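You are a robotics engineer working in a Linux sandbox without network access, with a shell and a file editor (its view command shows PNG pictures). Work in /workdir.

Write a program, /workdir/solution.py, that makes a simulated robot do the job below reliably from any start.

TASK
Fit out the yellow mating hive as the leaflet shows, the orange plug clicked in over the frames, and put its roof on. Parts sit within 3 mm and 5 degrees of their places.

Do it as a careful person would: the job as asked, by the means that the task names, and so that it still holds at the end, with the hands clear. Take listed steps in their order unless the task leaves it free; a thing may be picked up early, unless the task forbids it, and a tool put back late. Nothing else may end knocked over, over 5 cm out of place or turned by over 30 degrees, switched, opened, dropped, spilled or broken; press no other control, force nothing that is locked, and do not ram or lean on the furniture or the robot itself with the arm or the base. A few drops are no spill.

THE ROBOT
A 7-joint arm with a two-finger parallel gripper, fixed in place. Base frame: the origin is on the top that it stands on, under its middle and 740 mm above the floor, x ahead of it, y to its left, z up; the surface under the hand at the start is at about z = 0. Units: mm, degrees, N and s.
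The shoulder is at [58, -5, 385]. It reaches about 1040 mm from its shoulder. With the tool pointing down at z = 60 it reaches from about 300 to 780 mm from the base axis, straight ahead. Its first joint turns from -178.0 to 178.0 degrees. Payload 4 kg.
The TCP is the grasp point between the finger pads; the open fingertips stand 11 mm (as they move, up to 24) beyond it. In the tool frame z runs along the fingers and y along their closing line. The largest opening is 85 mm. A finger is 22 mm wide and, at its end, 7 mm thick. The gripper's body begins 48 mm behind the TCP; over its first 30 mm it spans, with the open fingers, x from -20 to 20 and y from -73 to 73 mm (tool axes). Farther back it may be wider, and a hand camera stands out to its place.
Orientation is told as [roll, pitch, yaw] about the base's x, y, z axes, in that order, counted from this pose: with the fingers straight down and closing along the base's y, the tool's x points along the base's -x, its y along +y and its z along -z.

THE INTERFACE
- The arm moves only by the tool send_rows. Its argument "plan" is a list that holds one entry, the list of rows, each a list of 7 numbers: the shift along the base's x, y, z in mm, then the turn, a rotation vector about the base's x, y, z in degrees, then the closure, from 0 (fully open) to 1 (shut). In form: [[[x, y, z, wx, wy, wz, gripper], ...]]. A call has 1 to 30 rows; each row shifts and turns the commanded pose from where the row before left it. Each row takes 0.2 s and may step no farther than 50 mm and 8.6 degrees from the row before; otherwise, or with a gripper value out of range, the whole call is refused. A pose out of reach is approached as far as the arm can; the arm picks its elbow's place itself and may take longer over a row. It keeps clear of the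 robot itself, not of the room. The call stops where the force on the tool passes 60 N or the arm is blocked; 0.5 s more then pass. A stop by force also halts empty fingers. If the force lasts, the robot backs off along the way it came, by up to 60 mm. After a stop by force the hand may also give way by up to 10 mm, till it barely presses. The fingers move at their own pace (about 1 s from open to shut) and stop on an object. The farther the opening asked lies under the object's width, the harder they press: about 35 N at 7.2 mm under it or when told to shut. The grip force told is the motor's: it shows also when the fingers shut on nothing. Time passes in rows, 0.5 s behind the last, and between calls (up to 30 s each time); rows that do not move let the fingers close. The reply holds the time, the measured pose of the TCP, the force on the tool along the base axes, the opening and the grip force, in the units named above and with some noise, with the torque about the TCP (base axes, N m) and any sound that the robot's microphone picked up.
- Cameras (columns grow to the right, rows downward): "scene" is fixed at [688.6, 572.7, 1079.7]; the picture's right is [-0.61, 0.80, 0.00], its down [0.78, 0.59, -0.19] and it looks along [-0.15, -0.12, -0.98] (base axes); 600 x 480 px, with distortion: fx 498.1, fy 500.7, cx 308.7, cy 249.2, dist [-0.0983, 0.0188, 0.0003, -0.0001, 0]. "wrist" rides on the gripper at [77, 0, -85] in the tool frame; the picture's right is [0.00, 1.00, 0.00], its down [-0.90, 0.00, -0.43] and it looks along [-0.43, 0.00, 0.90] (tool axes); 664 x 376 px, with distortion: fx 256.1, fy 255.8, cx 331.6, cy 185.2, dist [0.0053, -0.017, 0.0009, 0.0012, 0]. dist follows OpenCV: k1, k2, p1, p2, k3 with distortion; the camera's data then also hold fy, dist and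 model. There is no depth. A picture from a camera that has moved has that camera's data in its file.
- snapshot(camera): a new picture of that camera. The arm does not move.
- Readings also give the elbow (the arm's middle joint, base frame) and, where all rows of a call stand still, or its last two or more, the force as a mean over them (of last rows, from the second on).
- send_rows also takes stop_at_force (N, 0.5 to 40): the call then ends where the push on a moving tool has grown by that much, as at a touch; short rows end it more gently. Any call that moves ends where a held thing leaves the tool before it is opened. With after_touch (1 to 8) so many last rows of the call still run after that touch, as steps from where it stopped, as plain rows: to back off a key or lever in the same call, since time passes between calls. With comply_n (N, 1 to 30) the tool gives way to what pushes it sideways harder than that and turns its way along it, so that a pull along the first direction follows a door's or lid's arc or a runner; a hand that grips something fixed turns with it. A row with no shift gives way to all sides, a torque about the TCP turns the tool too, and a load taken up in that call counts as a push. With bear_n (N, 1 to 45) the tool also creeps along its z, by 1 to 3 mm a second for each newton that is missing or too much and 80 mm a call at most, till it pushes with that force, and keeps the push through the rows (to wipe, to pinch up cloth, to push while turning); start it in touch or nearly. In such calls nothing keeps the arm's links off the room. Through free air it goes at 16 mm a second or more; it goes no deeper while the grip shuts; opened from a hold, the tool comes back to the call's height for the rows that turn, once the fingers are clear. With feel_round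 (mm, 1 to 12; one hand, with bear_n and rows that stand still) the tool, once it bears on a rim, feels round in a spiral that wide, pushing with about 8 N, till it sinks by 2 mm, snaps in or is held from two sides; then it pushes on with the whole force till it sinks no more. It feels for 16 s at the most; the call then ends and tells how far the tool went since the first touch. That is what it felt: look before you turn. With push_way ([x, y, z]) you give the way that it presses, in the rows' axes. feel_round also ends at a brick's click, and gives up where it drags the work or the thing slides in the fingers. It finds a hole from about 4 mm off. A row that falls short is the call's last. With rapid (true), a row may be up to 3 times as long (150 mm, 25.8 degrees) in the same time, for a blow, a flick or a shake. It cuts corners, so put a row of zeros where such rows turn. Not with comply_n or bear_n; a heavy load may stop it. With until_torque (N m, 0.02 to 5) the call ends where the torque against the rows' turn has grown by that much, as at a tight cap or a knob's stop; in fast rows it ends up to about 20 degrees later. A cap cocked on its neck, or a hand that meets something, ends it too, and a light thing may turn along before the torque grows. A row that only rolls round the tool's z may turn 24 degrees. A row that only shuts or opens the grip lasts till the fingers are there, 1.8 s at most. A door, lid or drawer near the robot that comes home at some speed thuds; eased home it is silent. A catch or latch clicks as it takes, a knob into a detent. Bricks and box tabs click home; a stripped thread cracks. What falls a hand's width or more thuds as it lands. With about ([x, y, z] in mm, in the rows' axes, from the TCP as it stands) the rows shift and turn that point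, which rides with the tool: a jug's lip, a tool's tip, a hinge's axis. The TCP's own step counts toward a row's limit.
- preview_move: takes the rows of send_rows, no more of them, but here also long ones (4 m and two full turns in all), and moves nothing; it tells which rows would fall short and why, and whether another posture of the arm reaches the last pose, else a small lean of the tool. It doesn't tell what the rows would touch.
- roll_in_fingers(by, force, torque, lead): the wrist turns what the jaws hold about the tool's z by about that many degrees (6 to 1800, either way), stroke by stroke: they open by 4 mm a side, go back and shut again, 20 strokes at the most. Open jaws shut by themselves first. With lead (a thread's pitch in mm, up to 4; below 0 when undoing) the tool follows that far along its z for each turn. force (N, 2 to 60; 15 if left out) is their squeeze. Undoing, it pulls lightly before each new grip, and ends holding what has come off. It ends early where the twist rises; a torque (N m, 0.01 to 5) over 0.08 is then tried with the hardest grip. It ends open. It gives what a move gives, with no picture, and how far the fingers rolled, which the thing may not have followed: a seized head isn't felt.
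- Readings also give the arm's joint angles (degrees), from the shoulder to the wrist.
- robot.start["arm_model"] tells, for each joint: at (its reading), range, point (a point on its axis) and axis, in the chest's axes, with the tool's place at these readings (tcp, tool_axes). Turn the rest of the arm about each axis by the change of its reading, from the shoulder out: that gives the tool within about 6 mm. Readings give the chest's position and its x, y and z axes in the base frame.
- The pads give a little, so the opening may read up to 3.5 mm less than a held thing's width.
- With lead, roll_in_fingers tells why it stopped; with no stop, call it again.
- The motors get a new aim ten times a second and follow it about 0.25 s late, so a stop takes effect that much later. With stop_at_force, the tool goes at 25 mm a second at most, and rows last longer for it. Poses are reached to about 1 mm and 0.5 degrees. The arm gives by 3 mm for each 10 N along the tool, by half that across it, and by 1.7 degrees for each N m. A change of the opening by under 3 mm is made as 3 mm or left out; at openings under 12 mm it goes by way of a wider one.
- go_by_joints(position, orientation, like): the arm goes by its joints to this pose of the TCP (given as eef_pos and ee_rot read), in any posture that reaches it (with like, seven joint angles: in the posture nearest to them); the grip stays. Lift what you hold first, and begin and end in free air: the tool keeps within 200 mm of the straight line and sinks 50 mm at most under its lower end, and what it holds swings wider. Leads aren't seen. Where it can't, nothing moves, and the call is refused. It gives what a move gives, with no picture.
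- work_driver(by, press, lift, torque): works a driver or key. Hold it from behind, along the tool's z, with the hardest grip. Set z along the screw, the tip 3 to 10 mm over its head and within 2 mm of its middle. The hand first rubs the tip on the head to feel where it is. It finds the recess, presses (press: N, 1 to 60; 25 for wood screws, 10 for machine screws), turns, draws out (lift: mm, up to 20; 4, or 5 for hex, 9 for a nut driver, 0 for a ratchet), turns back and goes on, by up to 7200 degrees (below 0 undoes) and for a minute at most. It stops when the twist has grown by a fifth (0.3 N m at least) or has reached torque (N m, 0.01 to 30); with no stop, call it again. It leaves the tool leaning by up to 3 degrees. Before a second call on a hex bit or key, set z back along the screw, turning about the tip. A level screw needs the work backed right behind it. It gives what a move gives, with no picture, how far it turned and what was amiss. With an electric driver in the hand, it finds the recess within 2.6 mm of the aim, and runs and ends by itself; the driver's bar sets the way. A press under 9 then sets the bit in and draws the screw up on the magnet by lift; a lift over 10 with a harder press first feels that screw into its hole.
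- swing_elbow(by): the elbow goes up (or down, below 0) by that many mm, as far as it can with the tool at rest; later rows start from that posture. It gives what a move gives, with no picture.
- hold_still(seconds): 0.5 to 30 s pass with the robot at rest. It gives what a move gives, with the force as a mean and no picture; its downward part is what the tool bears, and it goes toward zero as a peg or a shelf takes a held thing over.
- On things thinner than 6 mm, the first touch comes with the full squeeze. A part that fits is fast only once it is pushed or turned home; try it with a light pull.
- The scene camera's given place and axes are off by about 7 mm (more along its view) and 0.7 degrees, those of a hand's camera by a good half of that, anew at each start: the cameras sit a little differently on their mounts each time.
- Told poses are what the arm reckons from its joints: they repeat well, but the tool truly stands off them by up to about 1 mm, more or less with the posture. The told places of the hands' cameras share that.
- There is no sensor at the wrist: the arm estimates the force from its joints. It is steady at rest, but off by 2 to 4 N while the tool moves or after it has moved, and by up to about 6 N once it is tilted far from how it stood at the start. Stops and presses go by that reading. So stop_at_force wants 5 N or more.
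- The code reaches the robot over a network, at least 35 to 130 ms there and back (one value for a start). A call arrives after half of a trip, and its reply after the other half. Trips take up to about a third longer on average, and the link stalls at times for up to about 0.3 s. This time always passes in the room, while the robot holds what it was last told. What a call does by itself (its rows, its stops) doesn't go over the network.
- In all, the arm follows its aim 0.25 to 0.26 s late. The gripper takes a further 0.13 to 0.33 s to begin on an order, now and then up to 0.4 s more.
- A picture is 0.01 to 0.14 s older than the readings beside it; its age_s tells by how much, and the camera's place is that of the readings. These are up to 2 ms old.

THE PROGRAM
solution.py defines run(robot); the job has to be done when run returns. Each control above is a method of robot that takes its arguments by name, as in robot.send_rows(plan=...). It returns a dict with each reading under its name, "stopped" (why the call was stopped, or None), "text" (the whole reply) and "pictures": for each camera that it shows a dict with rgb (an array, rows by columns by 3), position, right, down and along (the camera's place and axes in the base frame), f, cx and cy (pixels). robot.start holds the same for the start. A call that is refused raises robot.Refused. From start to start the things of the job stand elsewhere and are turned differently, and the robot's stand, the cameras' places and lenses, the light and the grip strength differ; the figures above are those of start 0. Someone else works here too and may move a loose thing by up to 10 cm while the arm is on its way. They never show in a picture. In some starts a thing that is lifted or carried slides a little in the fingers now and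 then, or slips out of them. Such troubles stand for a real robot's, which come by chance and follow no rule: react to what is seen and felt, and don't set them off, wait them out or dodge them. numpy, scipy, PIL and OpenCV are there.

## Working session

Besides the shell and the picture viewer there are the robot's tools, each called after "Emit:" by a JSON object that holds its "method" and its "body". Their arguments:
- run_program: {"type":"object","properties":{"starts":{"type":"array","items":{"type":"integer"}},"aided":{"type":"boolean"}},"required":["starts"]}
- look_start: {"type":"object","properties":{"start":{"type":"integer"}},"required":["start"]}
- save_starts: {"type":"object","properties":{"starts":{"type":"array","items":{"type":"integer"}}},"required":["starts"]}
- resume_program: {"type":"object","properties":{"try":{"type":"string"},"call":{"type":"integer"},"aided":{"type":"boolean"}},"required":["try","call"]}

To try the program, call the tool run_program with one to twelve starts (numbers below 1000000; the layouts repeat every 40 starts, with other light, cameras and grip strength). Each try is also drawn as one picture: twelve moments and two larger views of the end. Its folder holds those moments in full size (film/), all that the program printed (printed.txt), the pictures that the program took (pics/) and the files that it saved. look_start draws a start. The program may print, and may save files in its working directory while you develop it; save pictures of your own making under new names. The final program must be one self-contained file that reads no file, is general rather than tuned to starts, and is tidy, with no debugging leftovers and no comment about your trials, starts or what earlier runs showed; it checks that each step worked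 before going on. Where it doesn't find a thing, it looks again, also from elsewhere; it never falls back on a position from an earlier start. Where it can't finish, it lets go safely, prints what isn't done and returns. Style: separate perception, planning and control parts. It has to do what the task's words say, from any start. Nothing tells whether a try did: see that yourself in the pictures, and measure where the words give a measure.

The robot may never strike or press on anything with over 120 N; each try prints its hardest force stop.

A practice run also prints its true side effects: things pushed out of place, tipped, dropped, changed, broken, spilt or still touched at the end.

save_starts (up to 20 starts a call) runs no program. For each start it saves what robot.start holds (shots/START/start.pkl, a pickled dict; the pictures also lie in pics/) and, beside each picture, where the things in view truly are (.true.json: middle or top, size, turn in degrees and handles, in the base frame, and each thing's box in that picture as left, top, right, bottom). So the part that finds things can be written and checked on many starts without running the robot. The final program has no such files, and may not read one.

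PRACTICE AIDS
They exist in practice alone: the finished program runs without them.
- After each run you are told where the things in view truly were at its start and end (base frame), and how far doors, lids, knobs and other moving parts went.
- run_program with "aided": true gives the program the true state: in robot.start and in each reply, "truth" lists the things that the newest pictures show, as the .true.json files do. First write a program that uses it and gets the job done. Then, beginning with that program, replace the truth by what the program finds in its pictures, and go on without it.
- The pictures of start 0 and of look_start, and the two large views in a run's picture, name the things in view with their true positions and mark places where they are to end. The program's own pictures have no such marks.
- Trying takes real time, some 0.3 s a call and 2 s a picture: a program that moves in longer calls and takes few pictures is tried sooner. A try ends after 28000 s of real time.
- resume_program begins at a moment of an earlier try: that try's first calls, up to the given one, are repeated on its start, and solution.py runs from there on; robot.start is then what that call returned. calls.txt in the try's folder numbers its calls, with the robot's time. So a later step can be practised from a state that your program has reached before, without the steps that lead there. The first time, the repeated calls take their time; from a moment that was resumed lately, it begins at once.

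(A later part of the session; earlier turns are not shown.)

```bash
cd /workdir/dev; cat p7_job.py
```

```text
# =============================================================================
# The job: looking, taking, placing, and the steps of the leaflet
# =============================================================================

HANG, ROOF_SEAT = 107.8, 101.5  # heights in the hive of the frames' tops and of the roof's lower edge

# A part, the thing that takes it, its seat there, and the places relative to that thing at which it may be let go.
# The first look at the two is taken from one of the `peeks`: steps to the side, along the closing line and along
# the base's y. `sight` tells whether the wrist camera, at a point in the part's frame, sees the part go in.
# `leeway` is how far off the part may seem: most seats hold their parts more closely than a picture can tell.
Fitting = collections.namedtuple("Fitting", "thing base seat places peeks sight leeway",
                                 defaults=[[(0, 0)], lambda camera: True, 4.0])


def fittings_of(kit):
    """The leaflet's steps."""
    def either_way(thing, seat, entry, low, *more):
        return Fitting(thing, kit.hive, seat, [Place(seat @ twin, entry, low) for twin in thing.twins], *more)

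    # The gate is let go with its foot against the wall, a little way into its guides, and slides home.
    slots = [Place(shift(GATE_X, -74.2, GUIDE_TOP - depth) @ turn(x=np.degrees(0.8 / depth)),
                   RIM + 11 - GUIDE_TOP + depth, depth + 7, 12 / depth) for depth in (22, 17, 13, 10, 7)]
    hole = shift(HOLE_X, 0, 6)
    return [
        Fitting(kit.gate, kit.hive, shift(GATE_X, -74.5, FLOOR) @ turn(x=1.2), slots,
                [(0, -8)], lambda camera: camera[1] < -8),
        either_way(kit.feeder, shift(FEEDER_X, 0, FLOOR), 116, 85),
        either_way(kit.excluder, shift(EXCLUDER_X, 0, HANG), 114, 21),
        *[either_way(frame, shift(x, 0, HANG), 105, 21) for frame, x in zip(kit.frames, FRAME_X[::-1])],
        either_way(kit.board, shift(z=HANG), 25, 11, [(-50, 0), (50, 0)], lambda camera: camera[2] > 75, 3.2),
        Fitting(kit.plug, kit.board, hole, [Place(hole @ turn(z=yaw), 34, 23) for yaw in range(0, 360, 30)],
                [(-45, 0), (45, 0)], lambda camera: camera[2] > 60),
        either_way(kit.roof, shift(z=ROOF_SEAT), 45, 36, [(-130, 0), (130, 0)], lambda camera: camera[2] > 110, 2.5)]


def nearest_seat(fitting):
    """Of the ways in which a part can sit in its seat, the one that is nearest to how it is turned."""
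    seats = [fitting.seat @ twin for twin in fitting.thing.twins]
    return min(seats, key=lambda seat: apart(fitting.base.pose @ seat, fitting.thing.pose)[1])


class Worker:
    def __init__(self, robot):
        self.kit = Kit()
        self.control = Control(robot, self.kit.hand)
        self.planner = Planner(self.control.arm, self.kit)
        self.fittings = fittings_of(self.kit)
        self.held, self.plan = None, None
        self.goal = None  # the tool pose that the hand is making for
        self.home = np.eye(4)  # where the hive belongs, in its own frame

    # ---- getting about

    def router(self):
        load = self.held and (self.held.shape, self.held.local)
        return Router(self.control.arm, self.kit.obstacles(self.kit.hand), min(self.control.opening, 85), load)

    def follow(self, route):
        for leg in route[1]:
            if apart(self.control.pose, leg[-1])[0] > 1 or len(leg) > 1:
                self.control.move(leg)

    def travel(self, end, onward=()):
        """Go through free air to a pose, in a posture from which the arm can follow the poses onward."""
        self.travel_to_any([(end, onward)])

    def travel_to_any(self, goals):
        """Go to one of the first (pose, poses onward), if possible without a change of posture; its number."""
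        control, router = self.control, self.router()
        for number, (end, onward) in enumerate(goals[:12]):
            courses = self.planner.courses(self.held, end @ self.held.local) if self.held else []
            for course in courses[:24] + [None]:
                if route := router.route(control.posture[None], control.pose, end, onward, course):
                    self.follow(route)
                    return number
        route = router.route(control.posture[None], control.pose, router.hub(control.pose))
        if route:
            self.follow(route)
        else:
            control.feel([router.aloft(control.pose, 300)], 15)
        if router.aloft(control.pose, 250)[2, 3] < control.pose[2, 3] + 1:
            for number, (end, onward) in enumerate(goals[:20]):
                for stations, route in router.swings(control.posture, (router.hub(end), control.pose), end, onward):
                    if all(map(control.swing, stations)):
                        self.follow(route)
                        return number
        raise Trouble("there is no free way")

    # ---- looking

    def visit(self, target, distance, earlier=()):
        """Take a picture of a point with the wrist camera, from elsewhere than the earlier ones."""
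        poses = self.planner.vantages(target, distance, self.control.pose, [view.tool for view in earlier])
        self.travel_to_any([(pose, ()) for pose in poses])
        return self.control.look("wrist")

    def calibrate(self, scene):
        """Calibrate both cameras on the hive, which the scene camera has found; whether that has worked."""
        kit, views, sightings = self.kit, [scene], [self.kit.hive.pose]
        for distance in (300, 240, 240):
            views.append(self.visit(kit.hive.centre, distance, views[1:]))
            found = kit.sight_hive(views[-1])
            if found.share < 0.6:
                return False
            sightings.append(found.pose)
            kit.hive.pose = upright(found.pose)
        kit.hive.pose = sightings[0]
        if kit.calibrate(views, sightings):
            for view in views[1:]:
                kit.learn(view)
            kit.update(scene)
            kit.update(self.control.look("scene"))
        return kit.hive.sure

    def survey(self):
        """Find the things and calibrate the cameras; the arm moves out of the way where that fails."""
        kit, control = self.kit, self.control
        for side in (-25, 50, -25, -25, None):
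            scene = control.look("scene")
            kit.update(scene)
            if kit.hive.known and self.calibrate(scene):
                break
            if side is None:
                raise Hopeless("the hive is not to be seen")
            for camera in control.cameras.values():
                camera.reset()
            hub = self.router().hub(control.pose)
            control.feel(through([control.pose, hub, turned_about(hub, control.arm.shoulder, z=side)]))
        for thing in kit.loose():
            if not thing.known and thing is not kit.rest:
                self.hunt(thing)
        kit.mark_bench()

    def review(self, view, target):
        """Bring a thing up to date, and what stands near it, but for the parts that have been fitted."""
        kit, centre = self.kit, target.centre
        for thing in kit.things:
            near = thing.known and thing.shape.distance(carry(inverse(thing.pose), [centre]))[0] < 90
            if near and (thing is target or not thing.rides(kit.hive)) and kit.track(view, thing) is False:
                thing.doubt()
        kit.learn(view)

    def inspect(self, thing):
        """Find a thing on the table in a close picture, or lose it."""
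        views = []
        while len(views) < 2 and not thing.sure and thing.levelled(thing.pose) is not None:
            views.append(self.visit(thing.centre, 170 + thing.shape.radius, views))
            like = thing.levelled(thing.pose) if thing is self.kit.hive else None
            found = self.kit.find(views[-1], thing, (thing.centre[:2], 130), like)
            if found.share > 0.55 and (thing not in self.kit.parts or self.kit.plausible(thing, found.pose)):
                thing.pose, thing.sure = found.pose, True
                self.review(views[-1], thing)
        if not thing.sure:
            thing.lose()

    def examine(self, site, thing):
        """Look at a place from several sides, till a lost part is found there."""
        kit, views = self.kit, []
        while len(views) < 5 and not thing.known:
            views.append(self.visit(np.r_[site, 50], 290, views))
            for other in kit.standing():
                kit.track(views[-1], other)
            kit.learn(views[-1], but=(YELLOW, LINER))
            if len(views) >= 3:
                kit.recover(views, site)
        for view, other in itertools.product(views, kit.standing()):
            if not other.sure:
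                kit.track(view, other)

    def hunt(self, thing):
        """Look for a lost thing: round its last place, where the scene camera shows its colours, then all over."""
        kit = self.kit
        middle = (kit.hive.pose if kit.hive.known else kit.hive.last)[:3, 3] * (1, 1, 0)
        if thing in kit.parts and thing.last is not None:
            sites = []
            for pose in thing.hints[::-1]:
                site = carry(pose, thing.shape.centre)[:2]
                if not thing.known and all(np.linalg.norm(site - other) > 150 for other in sites):
                    sites.append(site)
                    self.examine(site, thing)
            if not thing.known:
                self.control.feel([self.router().hub(self.control.pose)])
                pose = kit.quest([self.control.look("scene")], thing, middle[:2], 600).best([])[0]
                if kit.inland(pose[:2, 3]) > -150:
                    self.examine(carry(pose, thing.shape.centre)[:2], thing)
        for back, aside in ((None, None), (250, 200), (250, -200), (0, 250), (-150, 0), (0, -250)):
            if thing.known:
                return
            if back is None:
                kit.spot(self.control.look("scene"), thing)
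            else:
                site = middle - back * unit(middle) + aside * np.cross(UP, unit(middle))
                kit.spot(self.visit(site, 430), thing, (site[:2], 380))
            if thing.known:
                self.inspect(thing)

    def locate(self, thing):
        """Make sure of where a part is, and of what is round it."""
        kit = self.kit
        kit.update(self.control.look("scene"))
        for other in dict.fromkeys([thing.carrier or thing, kit.hive] + kit.things):
            needed = other in (thing.carrier or thing, kit.hive)
            if needed and other.known and not other.sure:
                self.inspect(other)
            if not other.known and other.carrier is None and (needed or other.last is not None):
                self.hunt(other)
                other.last = other.last if needed else None
        if not thing.known or not kit.hive.known:
            raise Trouble(f"the {(thing if kit.hive.known else kit.hive).name} is not to be seen")

    def seated(self, fitting):
        thing, base = fitting.thing, fitting.base
        if thing is self.kit.plug and thing.carrier is base and self.control.clicked:
            return True
        return thing.known and thing.sure and base.known \
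            and np.less(thing.offset(thing.pose, base.pose @ fitting.seat), (fitting.leeway, 4.8)).all()

    def verify(self, *fittings):
        """Measure parts that should be in their seats, looking from elsewhere where they do not seem to be."""
        kit, views = self.kit, []
        target = np.mean([carry(each.base.pose @ each.seat, each.thing.shape.centre) for each in fittings], 0)
        for fitting in fittings:
            fitting.thing.sure = False
        for number in range(3):
            open_ones = [fitting for fitting in fittings if not self.seated(fitting)]
            if not open_ones:
                return
            views.append(self.visit(target, 230, views) if number or len(fittings) > 1 else self.control.look("wrist"))
            if kit.track(views[-1], kit.hive) is not False:
                for fitting in open_ones:
                    kit.track(views[-1], fitting.thing)
        for fitting in fittings:
            if not fitting.thing.sure:
                fitting.thing.doubt()

    # ---- taking and placing

    def pinch(self, thing, plan):
        """Close the fingers on a thing; False if it, or what is round it, is no longer where the plan has it."""
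        kit, control, way = self.kit, self.control, plan.taking.way
        tool = self.goal = plan.start @ plan.grip.before
        control.set_opening(plan.taking.opening)
        self.travel(raised(tool, HOVER, way), [tool, raised(tool, HOVER, way)] + plan.onward)
        before = [(other, other.pose) for other in kit.things if other.known]
        self.review(control.look("wrist"), thing)
        if thing.known and not thing.sure:
            thing.doubt()
        if not thing.sure or not all(other.known and within(other.pose, pose, 8, 6) for other, pose in before):
            return False
        tool = thing.pose @ plan.grip.before
        control.settle(raised(tool, 35, way))
        if not control.feel([tool], 5, stop_at_force=8):
            control.settle(tool)
        if within(control.pose, tool, 3, 3):
            control.set_opening(0)
            if -min(4.5, 0.8 * plan.grip.width) < control.opening - plan.grip.width < 2.5:
                return True
            control.set_opening(plan.taking.opening)
        control.move([raised(control.pose, HOVER, way)], 15)
        thing.doubt()
        raise Trouble(f"the {thing.name} could not be gripped")

    def lift(self, thing, plan):
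        self.held, self.plan = thing, plan._replace(start=thing.pose)
        thing.carrier, thing.local = self.kit.hand, inverse(plan.grip.tool)
        self.control.move([raised(self.control.aim, HOVER, plan.taking.way)], 10)
        self.goal = plan.place.pose @ plan.grip.tool

    def shunt(self, fitting, sequel):
        """Slide the hive by its rim, well within what counts as its place, so that there is a move for a part."""
        control, hive = self.control, self.kit.hive
        plan = self.planner.shunt(fitting, hive.pose @ self.home, sequel)
        if plan is None:
            raise Hopeless(f"the {fitting.thing.name} cannot be brought to its place")
        if not self.pinch(hive, plan):
            return
        home = hive.pose @ self.home
        with contextlib.suppress(Dropped):
            for _ in range(3):
                grip = inverse(hive.pose) @ control.pose
                lag = shift(*(control.aim - control.pose)[:2, 3])
                stop = control.feel([lag @ plan.place.pose @ grip], 4, stop_at_force=30)
                hive.pose = control.pose @ inverse(grip)
                if not self.kit.track(control.look("wrist"), hive) or stop or within(hive.pose, plan.place.pose, 3, 3):
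                    break
        control.set_opening(plan.leaving.opening + 8)
        control.aim = control.pose
        control.move([raised(control.pose, HOVER)], 10)
        hive.sure = False
        self.inspect(hive)
        self.home = inverse(hive.pose if hive.known else hive.last) @ home

    def gauge(self, base=None):
        """Measure the held part and the thing that takes it in one picture; what `track` says of that thing."""
        view = self.control.look("wrist")
        if not self.kit.gauge(view, self.held) and self.control.opening < max(self.plan.grip.width - 5, 1):
            raise Dropped(f"the {self.held.name} is no longer in the fingers")
        self.kit.learn(view)
        if base is None:
            return None
        seen = self.kit.track(view, self.kit.hive)
        return seen if base is self.kit.hive else self.kit.track(view, base)

    def let_go(self, opening, carrier, way=UP):
        control = self.control
        control.set_opening(opening)
        self.held.ride(carrier)
        self.held.sure, self.held = False, None
        control.move([raised(control.pose, HOVER, way)], 10)

    def lay_down(self, pose, opening, way=UP):
        """Set the held thing down in a pose."""
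        control, thing = self.control, self.held
        self.travel(raised(pose, 30, way) @ inverse(thing.local), [pose @ inverse(thing.local)])
        self.gauge()
        tool = pose @ inverse(thing.local)
        control.settle(raised(tool, 30, way))
        if not control.feel([raised(tool, 6, way)], 4, stop_at_force=8):
            control.feel([raised(tool, -1.5)], 1.5, stop_at_force=6)
        self.let_go(opening, None, way)
        if within(thing.pose, pose, 5, 5):
            thing.pose = pose
        if thing.levelled(thing.pose) is None:
            thing.doubt()

    def holding(self, fitting, height=0.0, aside=(0, 0, 0)):
        """The tool pose that has the held part over its place."""
        return shift(*aside) @ raised(fitting.base.pose @ self.plan.place.local, height) @ inverse(self.held.local)

    def approach(self, fitting):
        """Bring the held part near its place, to where one picture shows both."""
        kit, control, base, place = self.kit, self.control, fitting.base, self.plan.place
        tool, router = functools.partial(self.holding, fitting), self.router()
        asides = [a * unit(tool()[:3, 1] * (1, 1, 0)) + b * base.pose[:3, 1] for a, b in fitting.peeks]
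        asides.sort(key=lambda aside: self.planner.peril(self.held, (base.centre + aside)[:2], router.bodies) - min(
            control.arm.slack(tool(place.entry, aside)), 4 * router.free([tool(place.entry, aside)]), 60) / 60)
        asides, checked = asides + [(0, 0, 0)], False
        for _ in range(5):
            aim = tool()
            if not within(control.pose, tool(place.entry, asides[0]), 15, 8):
                goals = [(tool(place.entry, aside), [tool(place.low), aim]) for aside in asides]
                asides.insert(0, asides.pop(self.travel_to_any(goals)))
            control.settle(tool(place.entry, asides[0]))
            seen = self.gauge(base)
            if not (seen or seen is None and checked):
                control.move([router.aloft(control.pose, 230)])
                kit.update(control.look("scene"))
                kit.track(self.visit(kit.hive.centre, 330), kit.hive)
                checked = kit.hive.sure
            elif within(tool(), aim, 4, 2.5):
                return control.settle(tool(place.entry, asides[0]))
        raise Trouble(f"the {base.name} is not to be seen under the {self.held.name}")

    def insert(self, fitting):
        """Lower the held part into its place, measuring both on the way, and let it go."""
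        kit, control, thing, base, place = self.kit, self.control, self.held, fitting.base, self.plan.place
        tool, bearing = functools.partial(self.holding, fitting), base.pose[:3, 1] * 1.5 * (thing is kit.gate)
        self.approach(fitting)
        for _ in range(4):
            if not control.feel([tool(place.low)], 5, stop_at_force=8):
                self.gauge(base)
                control.settle(tool(place.low))
                if not control.feel([tool(place.low - 4, bearing), tool(min(place.low - 4, 25), bearing)], 3,
                                    stop_at_force=7):
                    control.feel([tool(-1.5, bearing)], 1.5, stop_at_force=7)
                self.gauge(base)
                missing = (control.pose - tool())[:3, 3]
                if np.hypot(*missing[:2]) < 2.5 and missing[2] < 3.5 and apart(control.pose, tool())[1] < 4:
                    self.let_go(self.plan.leaving.opening, base)
                    thing.hints.append(thing.pose)
                    thing.local = thing.seat = nearest_seat(fitting)
                    return
            control.move([raised(control.pose, 12)])
            self.gauge(base)
            control.settle(tool(max((control.pose - tool())[2, 3], place.low)))
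        raise Trouble(f"the {thing.name} does not go in")

    def put_back(self):
        """Set the held thing down where it was taken, or else on whatever is under it."""
        control, plan = self.control, self.plan
        control.feel([self.router().aloft(control.pose, 137)], 5, stop_at_force=15)
        try:
            self.lay_down(plan.start, plan.taking.opening, plan.taking.way)
        except Dropped:
            raise
        except Trouble:
            control.feel([raised(control.pose, -self.held.centre[2])], stop_at_force=6)
            control.set_opening(plan.taking.opening)

    def regain(self, trouble):
        """Get the hand empty and clear after a trouble."""
        if not isinstance(trouble, Dropped):
            self.planner.failures += [self.goal] * (self.goal is not None)
            if self.held is not None:
                with contextlib.suppress(Dropped):
                    self.put_back()
        if self.held is not None:
            self.held.doubt()
            self.held = None
        self.control.feel([self.router().aloft(self.control.pose, 150)])

    def persist(self, move, *arguments):
        """Make a move again and again while it returns False or meets with trouble."""
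        trouble = Trouble("the parts do not stay in their places")
        for _ in range(20):
            try:
                self.goal = None
                if move(*arguments) is not False:
                    return
            except Hopeless:
                raise
            except Trouble as error:
                trouble = error
                self.regain(error)
        raise trouble

    # ---- the steps

    def bring(self, fitting, plan):
        """Carry out a plan that takes a part to its seat or to the table."""
        if self.pinch(fitting.thing, plan):
            fitting.thing.hints = [fitting.thing.pose, fitting.base.pose @ fitting.seat]
            self.lift(fitting.thing, plan)
            if plan.place.local is None:
                self.lay_down(plan.place.pose, plan.leaving.opening)
            else:
                self.insert(fitting)
                self.verify(fitting)

    def rake(self, thing, stroke):
        """Draw or push a thing along with the shut fingertips."""
        control, start, move = self.control, stroke.start, shift(*(stroke.end - stroke.start)[:3, 3])
        self.goal = start
        control.set_opening(0)
        self.travel(raised(start, HOVER), [start, stroke.end])
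        control.settle(raised(start, 40))
        if stroke.bearing:
            control.settle(raised(start, 12))
            control.feel([raised(start, -10)], 1.5, stop_at_force=5)
            control.feel([move @ control.pose], 5, bear_n=3)
        else:
            control.feel([start], 3, stop_at_force=6)
            control.feel([move @ raised(control.pose, 0.5)], 5, stop_at_force=9)
            control.feel([raised(control.pose, -5, unit(move[:3, 3]))])
        control.move([raised(control.pose, HOVER)], 10)
        control.set_opening(60)
        thing.hints.append(move @ thing.pose)
        thing.lose()

    def free(self, fitting):
        """Get a part out into the open; a frame from the rack, or the hive, may have to make room for that."""
        kit, planner, thing, ready = self.kit, self.planner, fitting.thing, self.planner.ready_rests(fitting)
        neighbours = [other for other in self.fittings if other.thing.carrier is kit.rack and other is not fitting
                      and np.linalg.norm(other.thing.centre - thing.centre) < 150 and not kit.over_hive(thing)]
        if plan := planner.clear_away(thing, ready):
            self.bring(fitting, plan)
            thing.astray = not (thing.known and any(thing.pose[2, :3] @ rest[2, :3] > 0.99 for rest in ready))
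        elif stroke := planner.rake(thing, self.control.pose):
            self.rake(thing, stroke)
        else:
            for other in sorted(neighbours, key=lambda other: np.linalg.norm(other.thing.centre - thing.centre)):
                if plan := planner.choose(other, other.thing.handles):
                    self.bring(other, plan)
                    return thing.lose()
            if HIVE.distance(carry(inverse(kit.hive.pose), [thing.centre]))[0] > 160:
                raise Hopeless(f"the {thing.name} cannot be got at")
            self.shunt(fitting, lambda: planner.clear_away(thing, ready) or planner.rake(thing, self.control.pose))
            thing.lose()

    def advance(self, fitting):
        """One move towards getting a part into its seat; parts that have fallen over the hive come away first."""
        thing, planner = fitting.thing, self.planner
        self.locate(thing)
        if self.seated(fitting):
            return thing.ride(fitting.base, nearest_seat(fitting))
        thing.pose = thing.squared(thing.pose)
        strays = [other for other in itertools.takewhile(lambda other: other is not fitting, self.fittings[::-1])
                  if self.kit.over_hive(other.thing) and not self.seated(other)]
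        if strays:
            return self.free(max(strays, key=lambda other: other.thing.centre[2]))
        plan, over_hive = planner.choose(fitting, thing.handles), self.kit.over_hive(thing)
        if plan is None and (over_hive or thing.astray):
            plan = planner.choose(fitting, thing.handles + thing.spares)
        if plan:
            return self.bring(fitting, plan)
        if over_hive or thing.astray and planner.ready_rests(fitting):
            return self.free(fitting)
        return self.shunt(fitting, lambda: planner.choose(fitting, thing.handles))

    def complete(self, fittings):
        """Whether these parts all sit in their seats; if not, a move is made towards that."""
        missing = [fitting for fitting in fittings if not self.seated(fitting)]
        if missing:
            self.advance(missing[0])
        return not missing

    def press_plug(self):
        """Press on the plug's head with the shut fingertips."""
        plug, control = self.kit.plug, self.control
        control.set_opening(0)
        pokes = self.planner.pokes(carry(plug.pose, (0, 0, 16)), control.pose, self.kit.obstacles(), 5)
        self.travel_to_any([(raised(tool, 40), [raised(tool, -5)]) for tool in pokes])
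        tool = self.goal = raised(control.aim, -40)
        control.settle(raised(tool, 10))
        control.feel([raised(tool, -4)], 1.5, stop_at_force=6)
        control.press(52)
        control.move([raised(tool, 70)])
        control.set_opening(60)

    def fit_plug(self, fittings):
        self.control.clicked = False
        for _ in range(4):
            self.persist(self.complete, fittings)
            if not self.control.clicked:
                self.persist(self.press_plug)
            self.persist(self.verify, *fittings[-2:])
            if self.control.clicked:
                return
        raise Trouble("the plug does not click in")

    def recheck(self, fittings):
        """Before the hive is covered, put right what has been disturbed in it."""
        self.persist(self.verify, *fittings[1:])
        self.persist(self.complete, fittings)

    def withdraw(self):
        self.control.feel([self.router().aloft(self.control.pose, 260)])

    def steps(self):
        """The steps of the job, as (name, function)."""
        kit, fittings = self.kit, self.fittings
        steps = [("survey", functools.partial(self.persist, self.survey))]
        for count, fitting in enumerate(fittings):
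            if fitting.thing is kit.board:
                steps.append(("check of the inside", functools.partial(self.recheck, fittings[:count])))
            step = self.fit_plug if fitting.thing is kit.plug else functools.partial(self.persist, self.complete)
            steps.append((fitting.thing.name, functools.partial(step, fittings[:count + 1])))
        return steps


def run(robot):
    worker = Worker(robot)
    steps = worker.steps()
    for number, (_, step) in enumerate(steps):
        try:
            step()
        except (Trouble, robot.Refused) as trouble:
            print(f"Stopped: {trouble}. Not done: {', '.join(name for name, _ in steps[number:])}.")
            break
    worker.withdraw()
```

```bash
cd /workdir/dev; cat p5_planning.py
```

```text
# =============================================================================
# Planning: the arm's kinematics, clearances, routes and grips
# =============================================================================

class Kinematics:
    """The arm as a chain of turning joints, stored for the upright posture in which all joints read zero."""

    def __init__(self, model, chest):
        self.low, self.high = np.array(model["range"], float).T
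        self.points, self.axes = np.array(model["point"]) + chest, unit(np.array(model["axis"], float))
        self.tool = shift(*(np.array(model["tcp"]) + chest))
        self.tool[:3, :3] = Rotation.from_matrix(np.transpose(model["tool_axes"])).as_matrix()
        self.tool, self.points, self.axes = (a[0] for a in self.forward(-np.array([model["at"]])))
        self.shoulder = np.r_[self.points[0, :2], self.points[1, 2]]
        self.upper, self.fore, self.hand = np.diff([*self.points[[1, 3, 5], 2], self.tool[2, 3]])
        self.reach = self.upper + self.fore - 7

    def forward(self, postures):
        """Tool poses, and the points and axes of the joints, for an array of postures."""
        angle = np.radians(postures)[:, :, None, None]
        frame, points, axes = np.tile(np.eye(4), (len(postures), 1, 1)), [], []
        for i, (point, axis) in enumerate(zip(self.points, self.axes)):
            points.append(frame[:, :3, :3] @ point + frame[:, :3, 3])
            axes.append(frame[:, :3, :3] @ axis)
            cross = np.cross(np.eye(3), axis)
            joint = np.eye(3) + np.sin(angle[:, i]) * cross + (1 - np.cos(angle[:, i])) * cross @ cross
            frame[:, :3, :3] = frame[:, :3, :3] @ joint
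            frame[:, :3, 3] = points[-1] - frame[:, :3, :3] @ point
        return frame @ self.tool, np.stack(points, 1), np.stack(axes, 1)

    def approach(self, postures, pose, rounds):
        """The postures after least joint motion towards a tool pose, and whether they got there."""
        for _ in range(rounds):
            tool, points, axes = self.forward(postures)
            jacobian = np.concatenate([np.cross(axes, tool[:, None, :3, 3] - points) / 300, axes], 2)
            twist = np.cross(tool[:, :3, :3], pose[:3, :3], axisa=1, axisb=0).sum(1) / 2
            error = np.hstack([(pose[:3, 3] - tool[:, :3, 3]) / 300, twist])[..., None]
            step = jacobian @ np.linalg.solve(jacobian.transpose(0, 2, 1) @ jacobian + 1e-4 * np.eye(6), error)
            postures = postures + np.degrees(step[..., 0])
        return postures, np.linalg.norm(error, axis=(1, 2)) < 0.01

    def wrist(self, pose):
        return pose[..., :3, 3] - self.hand * pose[..., :3, 2] - self.shoulder

    def slack(self, pose):
        """How far the wrist is inside the shell in which it works well."""
        wrist = self.wrist(pose)
        span = np.linalg.norm(wrist, axis=-1)
        return np.min([self.reach - span, span - 260, np.linalg.norm(wrist[..., :2], axis=-1) - 150], 0)

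    def postures(self, pose):
        """Postures with the elbow more or less up that reach a tool pose."""
        if self.slack(pose) < 0:
            return np.zeros((0, 7))
        wrist = self.wrist(pose)
        span, way = np.linalg.norm(wrist), unit(wrist)
        up, swing = unit(UP - way[2] * way), np.radians(np.arange(-60, 61, 15))[:, None]
        cosine = (self.upper ** 2 + span ** 2 - self.fore ** 2) / (2 * self.upper * span)
        upper = cosine * way + np.sqrt(1 - cosine ** 2) * (np.cos(swing) * up + np.sin(swing) * np.cross(way, up))
        fore = (wrist - self.upper * upper) / self.fore
        hinge = unit(np.cross(upper, fore))
        upper_axes, fore_axes = (np.stack([np.cross(hinge, link), hinge, link], 2) for link in (upper, fore))
        with warnings.catch_warnings():
            warnings.simplefilter("ignore")
            first = Rotation.from_matrix(upper_axes).as_euler("ZYZ", degrees=True) * (1, 1, -1)
            bend = fore_axes.transpose(0, 2, 1) @ pose[:3, :3] @ self.tool[:3, :3].T
            last = Rotation.from_matrix(bend).as_euler("ZYZ", degrees=True) * (-1, 1, -1)
        elbow = np.degrees(np.arccos(np.sum(upper * fore, 1)))[:, None]
        postures = np.vstack([np.hstack([first, elbow, c]) for c in (last, last * (1, -1, 1) + (180, 0, 180))])
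        postures, reached = self.approach(postures, pose, 4)
        postures = (postures + 180) % 360 - 180
        return postures[reached & (self.margin(postures) > 0)]

    def margin(self, postures):
        """Degrees to spare before a joint comes too near its limit."""
        return np.minimum(postures - self.low, self.high - postures).min(-1) - 5

    def follow(self, postures, poses):
        """How postures change along a path of tool poses, as (paths, sound); the arm moves its joints least."""
        paths, sound = [postures], np.ones(len(postures), bool)
        for pose in poses:
            postures, reached = self.approach(postures, pose, 3)
            allowed = np.minimum(self.margin(paths[0]) - 0.5, 0)
            sound &= reached & (self.margin(postures) > allowed) & (np.abs(postures - paths[-1]).max(1) < 25)
            paths.append(postures)
            if not sound.any():
                break
        return np.stack(paths, 1), sound

    def strain(self, paths):
        """A cost for paths of postures that come near limits or swing the elbow far aside."""
        return (np.maximum(25 - self.margin(paths), 0) ** 2 / 150 + (paths[..., 2] / 60) ** 2).max(-1)

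    def links(self, postures):
        """Points along the middle of the arm, from the upper arm to the hand."""
        tool, points, _ = self.forward(postures)
        knots = [(points[:, 1] + points[:, 3]) / 2, points[:, 3], points[:, 5], tool[:, :3, 3] - 190 * tool[:, :3, 2]]
        return np.vstack([a + (b - a) * part for a, b in zip(knots, knots[1:]) for part in np.linspace(0, 1, 7)])

    def bodies(self, posture):
        """The links as rods."""
        tool, points, _ = (a[0] for a in self.forward(np.array([posture])))
        knots, result = [points[1], points[3], points[5], tool[:3, 3] - 150 * tool[:3, 2]], []
        for a, b in zip(knots, knots[1:]):
            way = unit(b - a)
            pose = shift(*a) @ turn(*unit(np.cross(UP, way)) * np.degrees(np.arccos(way[2])))
            result.append((Shape(rods=[(0, 0, 52, -45, np.linalg.norm(b - a) + 20, ROBOT)]), pose))
        return result


def hand_clearance(tool, opening, bodies, enough=8.0):
    """The clearance of the hand; the palm, which is known less well, needs 4 mm more than the fingers."""
    fingers = clearance(carry(tool, finger_shape(round(opening)).skin(4)), bodies, enough)
    if fingers < 0:
        return fingers
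    return min(fingers, clearance(carry(tool, palm_shape(round(opening)).skin(12)), bodies, enough + 4) - 4)


# The middle of a load passes `bow` off the straight line, and has done its turning after this share of the way.
Course = collections.namedtuple("Course", "bow turned")
MILESTONES = np.linspace(0, 1, 17)


def parabola(start, end, bow):
    return start + np.outer(MILESTONES, end - start) + np.outer(4 * MILESTONES * (1 - MILESTONES), bow)


class Router:
    """Finds ways for the hand, and for what it holds, among the things."""

    def __init__(self, kinematics, bodies, opening, load=None):
        self.arm, self.bodies = kinematics, bodies
        parts = [finger_shape(round(opening)).skin(12), palm_shape(round(opening)).skin(25)]
        self.points = np.vstack(parts + ([] if load is None else [carry(load[1], load[0].skin(15))]))
        self.middle = None if load is None else carry(load[1], load[0].centre)

    def free(self, poses, enough=25.0):
        return min(clearance(carry(pose, self.points), self.bodies, enough) for pose in poses)

    def arm_room(self, path):
        """The clearance of the arm's links in these postures, beyond what they need."""
        return clearance(self.arm.links(path), [body for body in self.bodies if body[0] is not STAND], 70.0) - 62

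    def aloft(self, pose, level):
        """The pose raised till hand and load are above a level, and drawn back within easy reach."""
        lift = max(level - carry(pose, self.points)[:, 2].min(), 0)
        wrist = self.arm.wrist(raised(pose, lift))
        radius = np.hypot(*wrist[:2])
        limit = np.sqrt(max(min(self.arm.reach, np.linalg.norm(self.arm.wrist(pose)) + 25) ** 2 - wrist[2] ** 2, 9e4))
        return shift(*(wrist[:2] * (min(radius, limit) / radius - 1)), lift) @ pose

    @staticmethod
    def turning(a, b, extra_turn):
        """The turn from one pose to another, as an angle about the vertical and a lean that comes before it."""
        z, w = Rotation.from_matrix(b[:3, :3] @ a[:3, :3].T).as_quat()[2:]
        spin = (np.degrees(2 * np.arctan2(z, w)) + 180) % 360 - 180
        spin -= 360 * np.sign(spin) * extra_turn
        return spin, rotvec(turn(z=-spin) @ b @ inverse(a))

    def sweep(self, a, b, spin, lean):
        """Poses from a to b with the wrist circling the shoulder."""
        start, end = (np.array([np.hypot(*self.arm.wrist(pose)[:2]), heading(self.arm.wrist(pose)), pose[2, 3]])
                      for pose in (a, b))
        way = end - start
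        angle = np.hypot(spin, np.linalg.norm(lean))
        count = int(max((np.hypot(way[0], way[2]) + 10 * abs(way[1]) + 3 * np.linalg.norm(lean)) / 42, angle / 7.5)) + 1
        poses = [a]
        for part in np.arange(1, count + 1) / count:
            radius, bearing, height = start + way * part
            pose = turn(z=spin * part) @ turn(*lean * part) @ a
            pose[:3, 3] = self.arm.shoulder + carry(turn(z=bearing), (radius, 0, 0)) + self.arm.hand * pose[:3, 2]
            pose[2, 3] = height
            poses.append(pose)
        return through(poses, 47.0)

    def glide(self, a, b, spin, lean, course):
        """Poses from a to b with the load on a course."""
        points = parabola(carry(a, self.middle), carry(b, self.middle), course.bow)
        poses = [turn(z=spin * part) @ turn(*lean * part) @ a for part in np.minimum(MILESTONES / course.turned, 1)]
        return through([shift(*point - carry(pose, self.middle)) @ pose for point, pose in zip(points, poses)], 47.0)

    def ways(self, start, end, course):
        """Free ways between two poses, the shortest first; each is a list of legs."""
        ends = [self.free([start]), self.free([end])]
        for level, extra_turn in itertools.product((0, 137, 175, 230, 310), (0, 1)):
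            a, b = self.aloft(start, level), self.aloft(end, level)
            turning = self.turning(a, b, extra_turn)
            across = self.sweep(a, b, *turning) if course is None else self.glide(a, b, *turning, course)
            legs = [line(start, a), across, line(b, end)]
            if self.free(across) > (20 if apart(a, b)[0] > 100 else min(20, min(ends) - 2)) \
                    and all(self.free(leg) > min(15, room - 2) for leg, room in zip(legs[::2], ends)):
                yield legs

    def route(self, postures, start, end, onward=(), course=None):
        """The best (strain, legs, first posture) by which one of the postures gets to `end` and on from there."""
        options = []
        for legs in itertools.islice(self.ways(start, end, course), 6 if course is None else 3):
            poses = sum(legs, []) + through([end, *onward])
            paths, sound = self.arm.follow(postures, poses)
            for path in sorted(paths[sound], key=self.arm.strain)[:3]:
                if self.arm_room(path) > min(self.arm_room(path[:1]) - 3, 0):
                    options.append((self.arm.strain(path) + len(poses) / 40, legs, path[0]))
                    break
            if options and options[-1][0] < 2.5:
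                break
        return min(options, key=lambda option: option[0], default=None)

    def hub(self, pose):
        """A pose high over the bench, near the given one, at which the arm may change its posture."""
        pose = self.aloft(pose, 340)
        wrist = self.arm.wrist(pose)
        radius = np.hypot(*wrist[:2])
        return shift(*(wrist[:2] * (np.clip(radius, 400, 520) / radius - 1))) @ pose

    def plain(self, first, last):
        """Whether turning all joints evenly from one posture to another keeps the tool near its line, and free."""
        path = np.linspace(first, last, 20)
        poses = self.arm.forward(path)[0]
        points = poses[:, :3, 3]
        stray = cdist(points, np.linspace(points[0], points[-1], 20)).min(1).max()
        sinking = points[[0, -1], 2].min() - points[:, 2].min()
        return stray < 180 and sinking < 40 and self.arm.margin(last) > 0 \
            and self.arm_room(path) > min(self.arm_room(path[:1]) - 3, 0) \
            and self.free(poses) > min(self.free(poses[:1]) - 3, 20)

    def stations(self, first, last):
        """Postures after `first`, up to `last`, with plain turns of the joints between them; or None."""
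        for count, in_line in ((2, False), (3, True), (5, True), (4, False), (6, False)):
            postures = list(np.linspace(first, last, count))
            if in_line:
                poses = self.arm.forward(np.array(postures))[0]
                poses[:, :3, 3] = np.linspace(poses[0, :3, 3], poses[-1, :3, 3], count)
                postures = [self.arm.approach(posture[None], pose, 6)[0][0] for posture, pose in zip(postures, poses)]
            if all(map(self.plain, postures, postures[1:])):
                return postures[1:]
        return None

    def swings(self, posture, hubs, end, onward):
        """Changes of posture after which the arm gets to `end`, as (stations, route from the last of them)."""
        for hub in hubs:
            postures = [other for other in self.arm.postures(hub) if self.arm_room(other[None]) > 5]
            while postures and (route := self.route(np.array(postures), hub, end, onward)):
                stations = self.stations(posture, route[2])
                if stations:
                    yield stations, route
                postures = [other for other in postures if np.abs(other - route[2]).max() > 20]


class Grip:
    """A way to hold a thing: the tool's pose in the thing's frame, before and after the fingers close."""

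    PAD = np.stack(np.meshgrid(np.arange(-10, 11, 2.0), [0.0], -np.arange(1, 36, 2.0)), -1).reshape(-1, 3)

    def __init__(self, shape, tip, width, twist):
        self.width, self.twist, self.tool = width, twist, tip @ shift(z=-fingertip(width))
        touching = np.ones(len(self.PAD), bool)
        for side in (-1, 1):
            inner, outer = (carry(tip, self.PAD + (0, side * (width / 2 + offset), 0)) for offset in (-0.5, 1.0))
            touching &= (shape.distance(inner) < 0) & (shape.distance(outer) > 0)
        self.pinch = carry(tip, self.PAD[touching].mean(0) if touching.any() else np.zeros(3))
        self.cost = 7 / np.sqrt(touching.sum()) + abs(twist) / 8 if touching.sum() > 3 else np.inf
        self.before = turned_about(self.tool, self.pinch, z=twist)
< truncated lines 264-438 >
...ool, place.entry) + place.cost for place in places]
            costs = (eases[i] + self.leaving(thing, places[i], grip, bodies).cost
                     for i in np.argsort(eases)[:5] if eases[i] < np.inf)
            return next((cost for cost in costs if cost < np.inf), np.inf)
        return Choice([grip for grip in grips if not grip.twist], places[0].pose, rate)

    def lodgings(self, thing, rests, choices, gap):
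        """Poses on the table, `gap` clear of all else, with grips of each choice in easy reach, and those grips."""
        start, centre, steps = thing.pose, thing.shape.centre, np.arange(-1000, 1001, 40)
        bodies, skin, margin = self.kit.obstacles(thing), thing.shape.skin(20), 0.5 * thing.shape.radius
        sites = [shift(*site) for site in thing.centre[:2] + np.array(list(itertools.product(steps, steps)))
                 if self.kit.inland(site) > margin + 10
                 and clearance(np.array([[*site, 5], [*site, 50]]), bodies, margin, table=False) >= margin]
        options, tried = [], []
        for rest in rests:
            hands = list(itertools.takewhile(len, (choice.spread(rest) for choice in choices)))
            if len(hands) < len(choices):
                continue
            turns = [turn(z=yaw) @ shift(*-carry(rest, centre)[:2]) @ rest for yaw in range(0, 360, 20)]
            poses = (np.reshape(sites, (-1, 1, 4, 4)) @ np.array(turns)).reshape(-1, 4, 4)
            costs = np.linalg.norm((poses - start)[:, :3] @ np.r_[centre, 1], axis=1) / 500
            costs += np.linalg.norm(rotvec(poses @ inverse(start)), axis=1) / 300
            for hand in hands:
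                eases = np.array([self.ease(poses @ grip.tool, HOVER) + cost for grip, cost in hand.items()])
                costs += np.minimum(np.sort(eases, axis=0)[:3], eases.min(0) + 3).mean(0)
            options += [(cost, pose, hands) for cost, pose in zip(costs, poses) if cost < np.inf]
        for _, pose, hands in sorted(options, key=lambda option: option[0]):
            if not any(within(pose, other, 50, 30) for other in tried) \
                    and clearance(carry(pose, skin), bodies, gap, table=False) >= gap:
                tried.append(pose)
                yield pose, [list(hand) for hand in hands]

    def stage(self, fitting, handles):
        """A plan that lays a part down on the table where it can be taken to its seat, or None."""
        thing, places, plans = fitting.thing, self.seats(fitting)[0], []
        lodgings = self.lodgings(thing, thing.attitudes, [self.takers(thing, handles), self.givers(fitting)], 20)
        for pose, (takers, givers) in itertools.islice(lodgings, 150):
            second = self.plan(thing, pose, places, givers)
            first = second and self.plan(thing, thing.pose, [Place(pose)], takers)
            if first:
                plans.append(first._replace(cost=first.cost + second.cost))
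            if len(plans) >= 5:
                break
        return min(plans, key=lambda plan: plan.cost, default=None)

    def choose(self, fitting, handles):
        """A plan that takes a part to its seat, or else by one of the handles to the table, or None."""
        return self.plan(fitting.thing, fitting.thing.pose, *self.seats(fitting)) or self.stage(fitting, handles)

    @staticmethod
    def seats(fitting):
        """The places at which a part may be let go, and the grips in which the camera sees it go in."""
        places = [place._replace(pose=fitting.base.pose @ place.pose, local=place.pose) for place in fitting.places]
        return places, [grip for grip in grips_of(fitting.thing, fitting.thing.handles)
                        if fitting.sight((grip.tool @ WRIST_MOUNT)[:3, 3])]

    def ready_rests(self, fitting):
        """The ways of resting on the table from which a part can be taken straight to its seat."""
        givers = self.givers(fitting)
        return [rest for rest in fitting.thing.attitudes if givers.spread(rest)]

    def clear_away(self, thing, ready):
        """A plan that lays a thing down in the open, as few turns from one of the ready rests as may be; or None."""
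        start, bodies = thing.pose, self.kit.obstacles(thing)
        takers = self.takers(thing, thing.handles + thing.spares)
        tiers = [(ready, [takers])]
        for _ in range(2):
            turners = Choice([grip for grip in takers.grips if any(map(grip.suits, tiers[-1][0]))], start, lambda _: 0)
            tiers.append(([rest for rest in thing.attitudes if turners.spread(rest)], [takers, turners]))
        as_it_is = raised(start, -carry(start, thing.shape.skin(6))[:, 2].min())
        tiers += [(thing.attitudes, [takers]), ([as_it_is], [takers])]
        for (rests, choices), gap in itertools.product(tiers, (70, 45, 25)):
            for pose, (grips, *onward) in itertools.islice(self.lodgings(thing, rests, choices, gap), 40):
                if not within(pose, start, 60, 40) and all(self.handy(thing, pose, hand, bodies) for hand in onward):
                    if plan := self.plan(thing, start, [Place(pose)], grips):
                        return plan
        return None

    def handy(self, thing, pose, grips, bodies):
        """Whether a thing can be picked up from a pose on the table with one of the grips."""
        pose = thing.squared(pose)
        return any(self.ease(pose @ grip.before, HOVER) < np.inf
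                   and self.taking(thing, pose, grip, bodies, [(0.0, UP)]).cost < np.inf for grip in grips)

    def slides(self, thing, skin, bodies):
        """Free moves of some of a thing's skin that bring it more into the open and within reach, the best first."""
        kit, start, options = self.kit, thing.pose, []
        outline = skin * (1, 1, 0) + (skin[:, 2].min() + 20) * UP
        grips = Choice(grips_of(thing, thing.handles), start, lambda _: 0).spread(start)

        def plight(move):
            radius, inland = np.hypot(*(thing.centre + move)[:2]), kit.inland(thing.centre + move)
            cost = 0.3 * max(radius - 450, 0) + 0.3 * max(90 - inland, 0) + 3 * max(30 - inland, 0)
            cost += 0.08 * np.linalg.norm(move) - clearance(outline + move, bodies, 70.0, table=False)
            return cost - 50 * self.handy(thing, shift(*move) @ start, grips, bodies)

        axes = [heading(other.pose[:2, 0]) + 90 * side for other in (kit.hive, kit.rack) if other.known
                for side in range(4)]
        for bearing in axes + list(range(0, 360, 15)):
            moves = [carry(turn(z=bearing), (length, 0, 0)) for length in range(10, 301, 10)]
            moves = list(itertools.takewhile(lambda move: clearance(skin + move + 3 * UP, bodies, 0.0) > -1.5, moves))
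            options += sorted(((plight(move), move) for move in moves[2::2]), key=lambda option: option[0])[:1]
        now = plight(0 * UP)
        return [move for cost, move in sorted(options, key=lambda option: option[0]) if cost < now - 4]

    @staticmethod
    def contacts(thing, way):
        """Places for the fingertips, as (point, bearing): behind a thing to push it, or bearing on it to draw it."""
        skin, centre, side = carry(thing.pose, thing.shape.skin(4)), thing.centre, np.cross(UP, way)
        for aside, rise in itertools.product((0, -15, 15), (1.5, 10, 25, 50)):
            level = skin[:, 2].min() + rise
            ahead = skin[(np.abs((skin - centre) @ side - aside) < 9) & (skin[:, 2] > level + 2)]
            if len(ahead) and level < centre[2] + 10:
                back = ((ahead - centre) @ way).min() - 20
                yield np.r_[(centre + back * way + aside * side)[:2], level], False
        for lead in (20, 0, 35):
            above = centre + lead * way + 200 * UP
            depth = thing.shape.cast(carry(inverse(thing.pose), above), -thing.pose[None, 2, :3])[0][0]
            if depth < np.inf:
                yield above - depth * UP, True
        yield skin[skin[:, 2] > skin[:, 2].max() - 3].mean(0), True

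    def rake(self, thing, pose):
        """A stroke of the shut fingertips that moves a thing towards the open, or None."""
        bodies, everything = self.kit.obstacles(thing), self.kit.obstacles()
        longest = 70 if thing.levelled(thing.pose) is None else 130
        skin = carry(thing.pose, thing.shape.skin(8))
        top = skin[skin[:, 2] > skin[:, 2].max() - 15]
        for move in self.slides(thing, skin, bodies)[:16] + self.slides(thing, top, bodies)[:8]:
            for (point, bearing), limit in itertools.product(self.contacts(thing, unit(move)), (longest, 35)):
                stroke = unit(move) * (min(np.linalg.norm(move), limit) + 10 * (not bearing))
                for start in self.pokes(point, pose, everything, 5 * bearing)[:12]:
                    end = shift(*stroke) @ start
                    if all(hand_clearance(raised(step, 5 * bearing), 0, bodies) > 1 and self.arm.slack(step) > 0
                           for step in through([raised(start, HOVER), start, end, raised(end, HOVER)], 15)):
                        return Stroke(start, end, bearing)
        return None

    def drag(self, thing, goal):
        """A plan that slides a thing over the table to a pose, or None."""
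        bodies, skin, plans = self.kit.obstacles(thing), thing.shape.skin(12), []
        now, *gaps = (clearance(carry(pose, skin), bodies, 10.0, table=False)
                      for pose in [thing.pose] + between(thing.pose, goal, 4))
        if min(gaps) < min(now, 6) or gaps[-1] < 6 or self.kit.inland(goal[:2, 3]) < 60:
            return None
        for grip in grips_of(thing, thing.handles):
            pick, put = thing.pose @ grip.tool, goal @ grip.tool
            cost = self.ease(pick, HOVER) + self.ease(put, HOVER) + grip.cost + np.linalg.norm(grip.lever) / 100
            if cost < min((plan.cost for plan in plans), default=np.inf) and hand_clearance(put, 20, bodies) > 5:
                others = [body for body in self.kit.obstacles() if body[0] is not thing.shape]
                room = self.room(pick, grip.width, (5,), others, (thing.shape, thing.pose))
                plans.append(Plan(cost + room.cost, grip, thing.pose, Place(goal), room, room, [put]))
        return min((plan for plan in plans if plan.cost < np.inf), key=lambda plan: plan.cost, default=None)

    def shunt(self, fitting, home, sequel):
        """A plan that slides the hive to a pose near `home` in which `sequel` finds a move for a part, or None."""
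        hive, start, goals, options = self.kit.hive, self.kit.hive.pose, [], []
        seat = inverse(start) @ fitting.base.pose @ fitting.seat
        for distance, bearing, yaw in itertools.product((20, 38), range(0, 360, 45), (0, -12, 12, -23, 23)):
            goal = turned_about(home, carry(home, HIVE.centre), z=yaw)
            goal[:3, 3] += carry(turn(z=bearing), (distance, 0, 0))
            far = np.linalg.norm(((goal @ seat)[:3, 3] - self.arm.shoulder)[:2])
            goals.append((apart(goal, start) @ np.array([0.01, 0.02]) + max(far - 600, 0) / 25, goal))
        for cost, goal in sorted(goals, key=lambda option: option[0]):
            drag = self.drag(hive, goal)
            hive.pose = goal
            plan = drag and sequel()
            hive.pose = start
            if plan:
                options.append(drag._replace(cost=cost + plan.cost))
            if len(options) >= 5:
                break
        return min(options, key=lambda plan: plan.cost, default=None)

    def peril(self, thing, site, bodies):
        """A cost for carrying a thing over a place: other things, the bench's edge and the limit of reach are near."""
        room = clearance(np.array([[*site, 5], [*site, 50], [*site, 100]]), bodies, thing.shape.radius, table=False)
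        return 1.3 - max(room, 0) / thing.shape.radius + np.clip(4 - self.kit.inland(site) / 25, 0, 8) \
            + max(np.hypot(*site) - 620, 0) / 80

    def courses(self, thing, goal):
        """Safe courses for a held thing. It passes over the hive only to go in, and is turned to fit before that."""
        start, end, bodies = thing.centre, carry(goal, thing.shape.centre), self.kit.obstacles(thing)
        way, options = (end - start) * (1, 1, 0), []
        if np.linalg.norm(way) < 60:
            return []
        for along, aside in itertools.product((0, -0.2, 0.2), (0, -50, 50, -100, 100, -160, 160, -230, 230)):
            bow = along * way + aside * np.cross(UP, unit(way))
            points = parabola(start, end, bow)
            overhang = (np.abs(carry(inverse(self.kit.hive.pose), points)[:, :2]) - (105, 58)).max(1)
            perils = [self.peril(thing, point[:2], bodies) + 4 * (over < 10 < overhang[-1])
                      for point, over in zip(points, overhang)]
            cost = np.linalg.norm(np.gradient(points[:, :2], axis=0), axis=1) @ perils
            turned = MILESTONES[np.argmax(overhang < 30)] if overhang[-1] < 0 < overhang[0] else 1
            options += [(cost, Course(bow, max(turned, 0.1)))] + [(1.5 * cost, Course(bow, 1))] * int(turned < 1)
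        return [course for _, course in sorted(options, key=lambda option: option[0])]

    def vantages(self, target, distance, pose, earlier=()):
        """Tool poses from which the wrist camera sees a point anew; those near the given pose come first."""
        bodies, options, gaze = self.kit.obstacles(self.kit.hand), [], unit(np.array([-0.25, 0, 1]))
        for yaw, tilt in itertools.product(range(0, 360, 20), (-15, 0, 15, 30, 45)):
            tool = turn(z=yaw) @ turn(y=tilt) @ TOOL_DOWN
            sight = tool[:3, :3] @ gaze
            tool[:3, 3] = target - distance * sight - tool[:3, :3] @ WRIST_MOUNT[:3, 3]
            if self.arm.slack(tool) > 5:
                beam = target - np.linspace(0.3, 1, 20)[:, None] * distance * sight
                cost = apart(tool, pose)[1] / 150 + 3 * (1 + sight[2]) + 20 / self.arm.slack(tool)
                cost += sum(2 * (apart(tool, other)[1] < 55) + 2 * (other[:3, :3] @ gaze @ sight > 0.92)
                            for other in earlier)
                options.append((cost + 2 * (clearance(beam, bodies, 25.0) < 20), tool))
        options.sort(key=lambda option: option[0])
        return [tool for _, tool in options if hand_clearance(tool, 85, bodies, 30.0) >= 25]

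    def pokes(self, point, pose, bodies, spare):
        """Tool poses, the easiest first, that have the shut fingertips at a point and are free `spare` mm higher."""
        options = []
        for yaw, tilt in itertools.product(range(0, 360, 20), range(-40, 41, 10)):
            edge = shift(-11 * np.sign(tilt), 0, -fingertip(0))
            tool = shift(*point) @ turn(z=yaw) @ TOOL_DOWN @ turn(y=-tilt) @ edge
            cost = self.ease(tool, 40) + abs(tilt) / 20 + apart(tool, pose)[1] / 200
            if cost < np.inf and hand_clearance(raised(tool, spare), 0, bodies) > 1 + 0.4 * spare:
                options.append((cost, tool))
        return [tool for _, tool in sorted(options, key=lambda option: option[0])]
```

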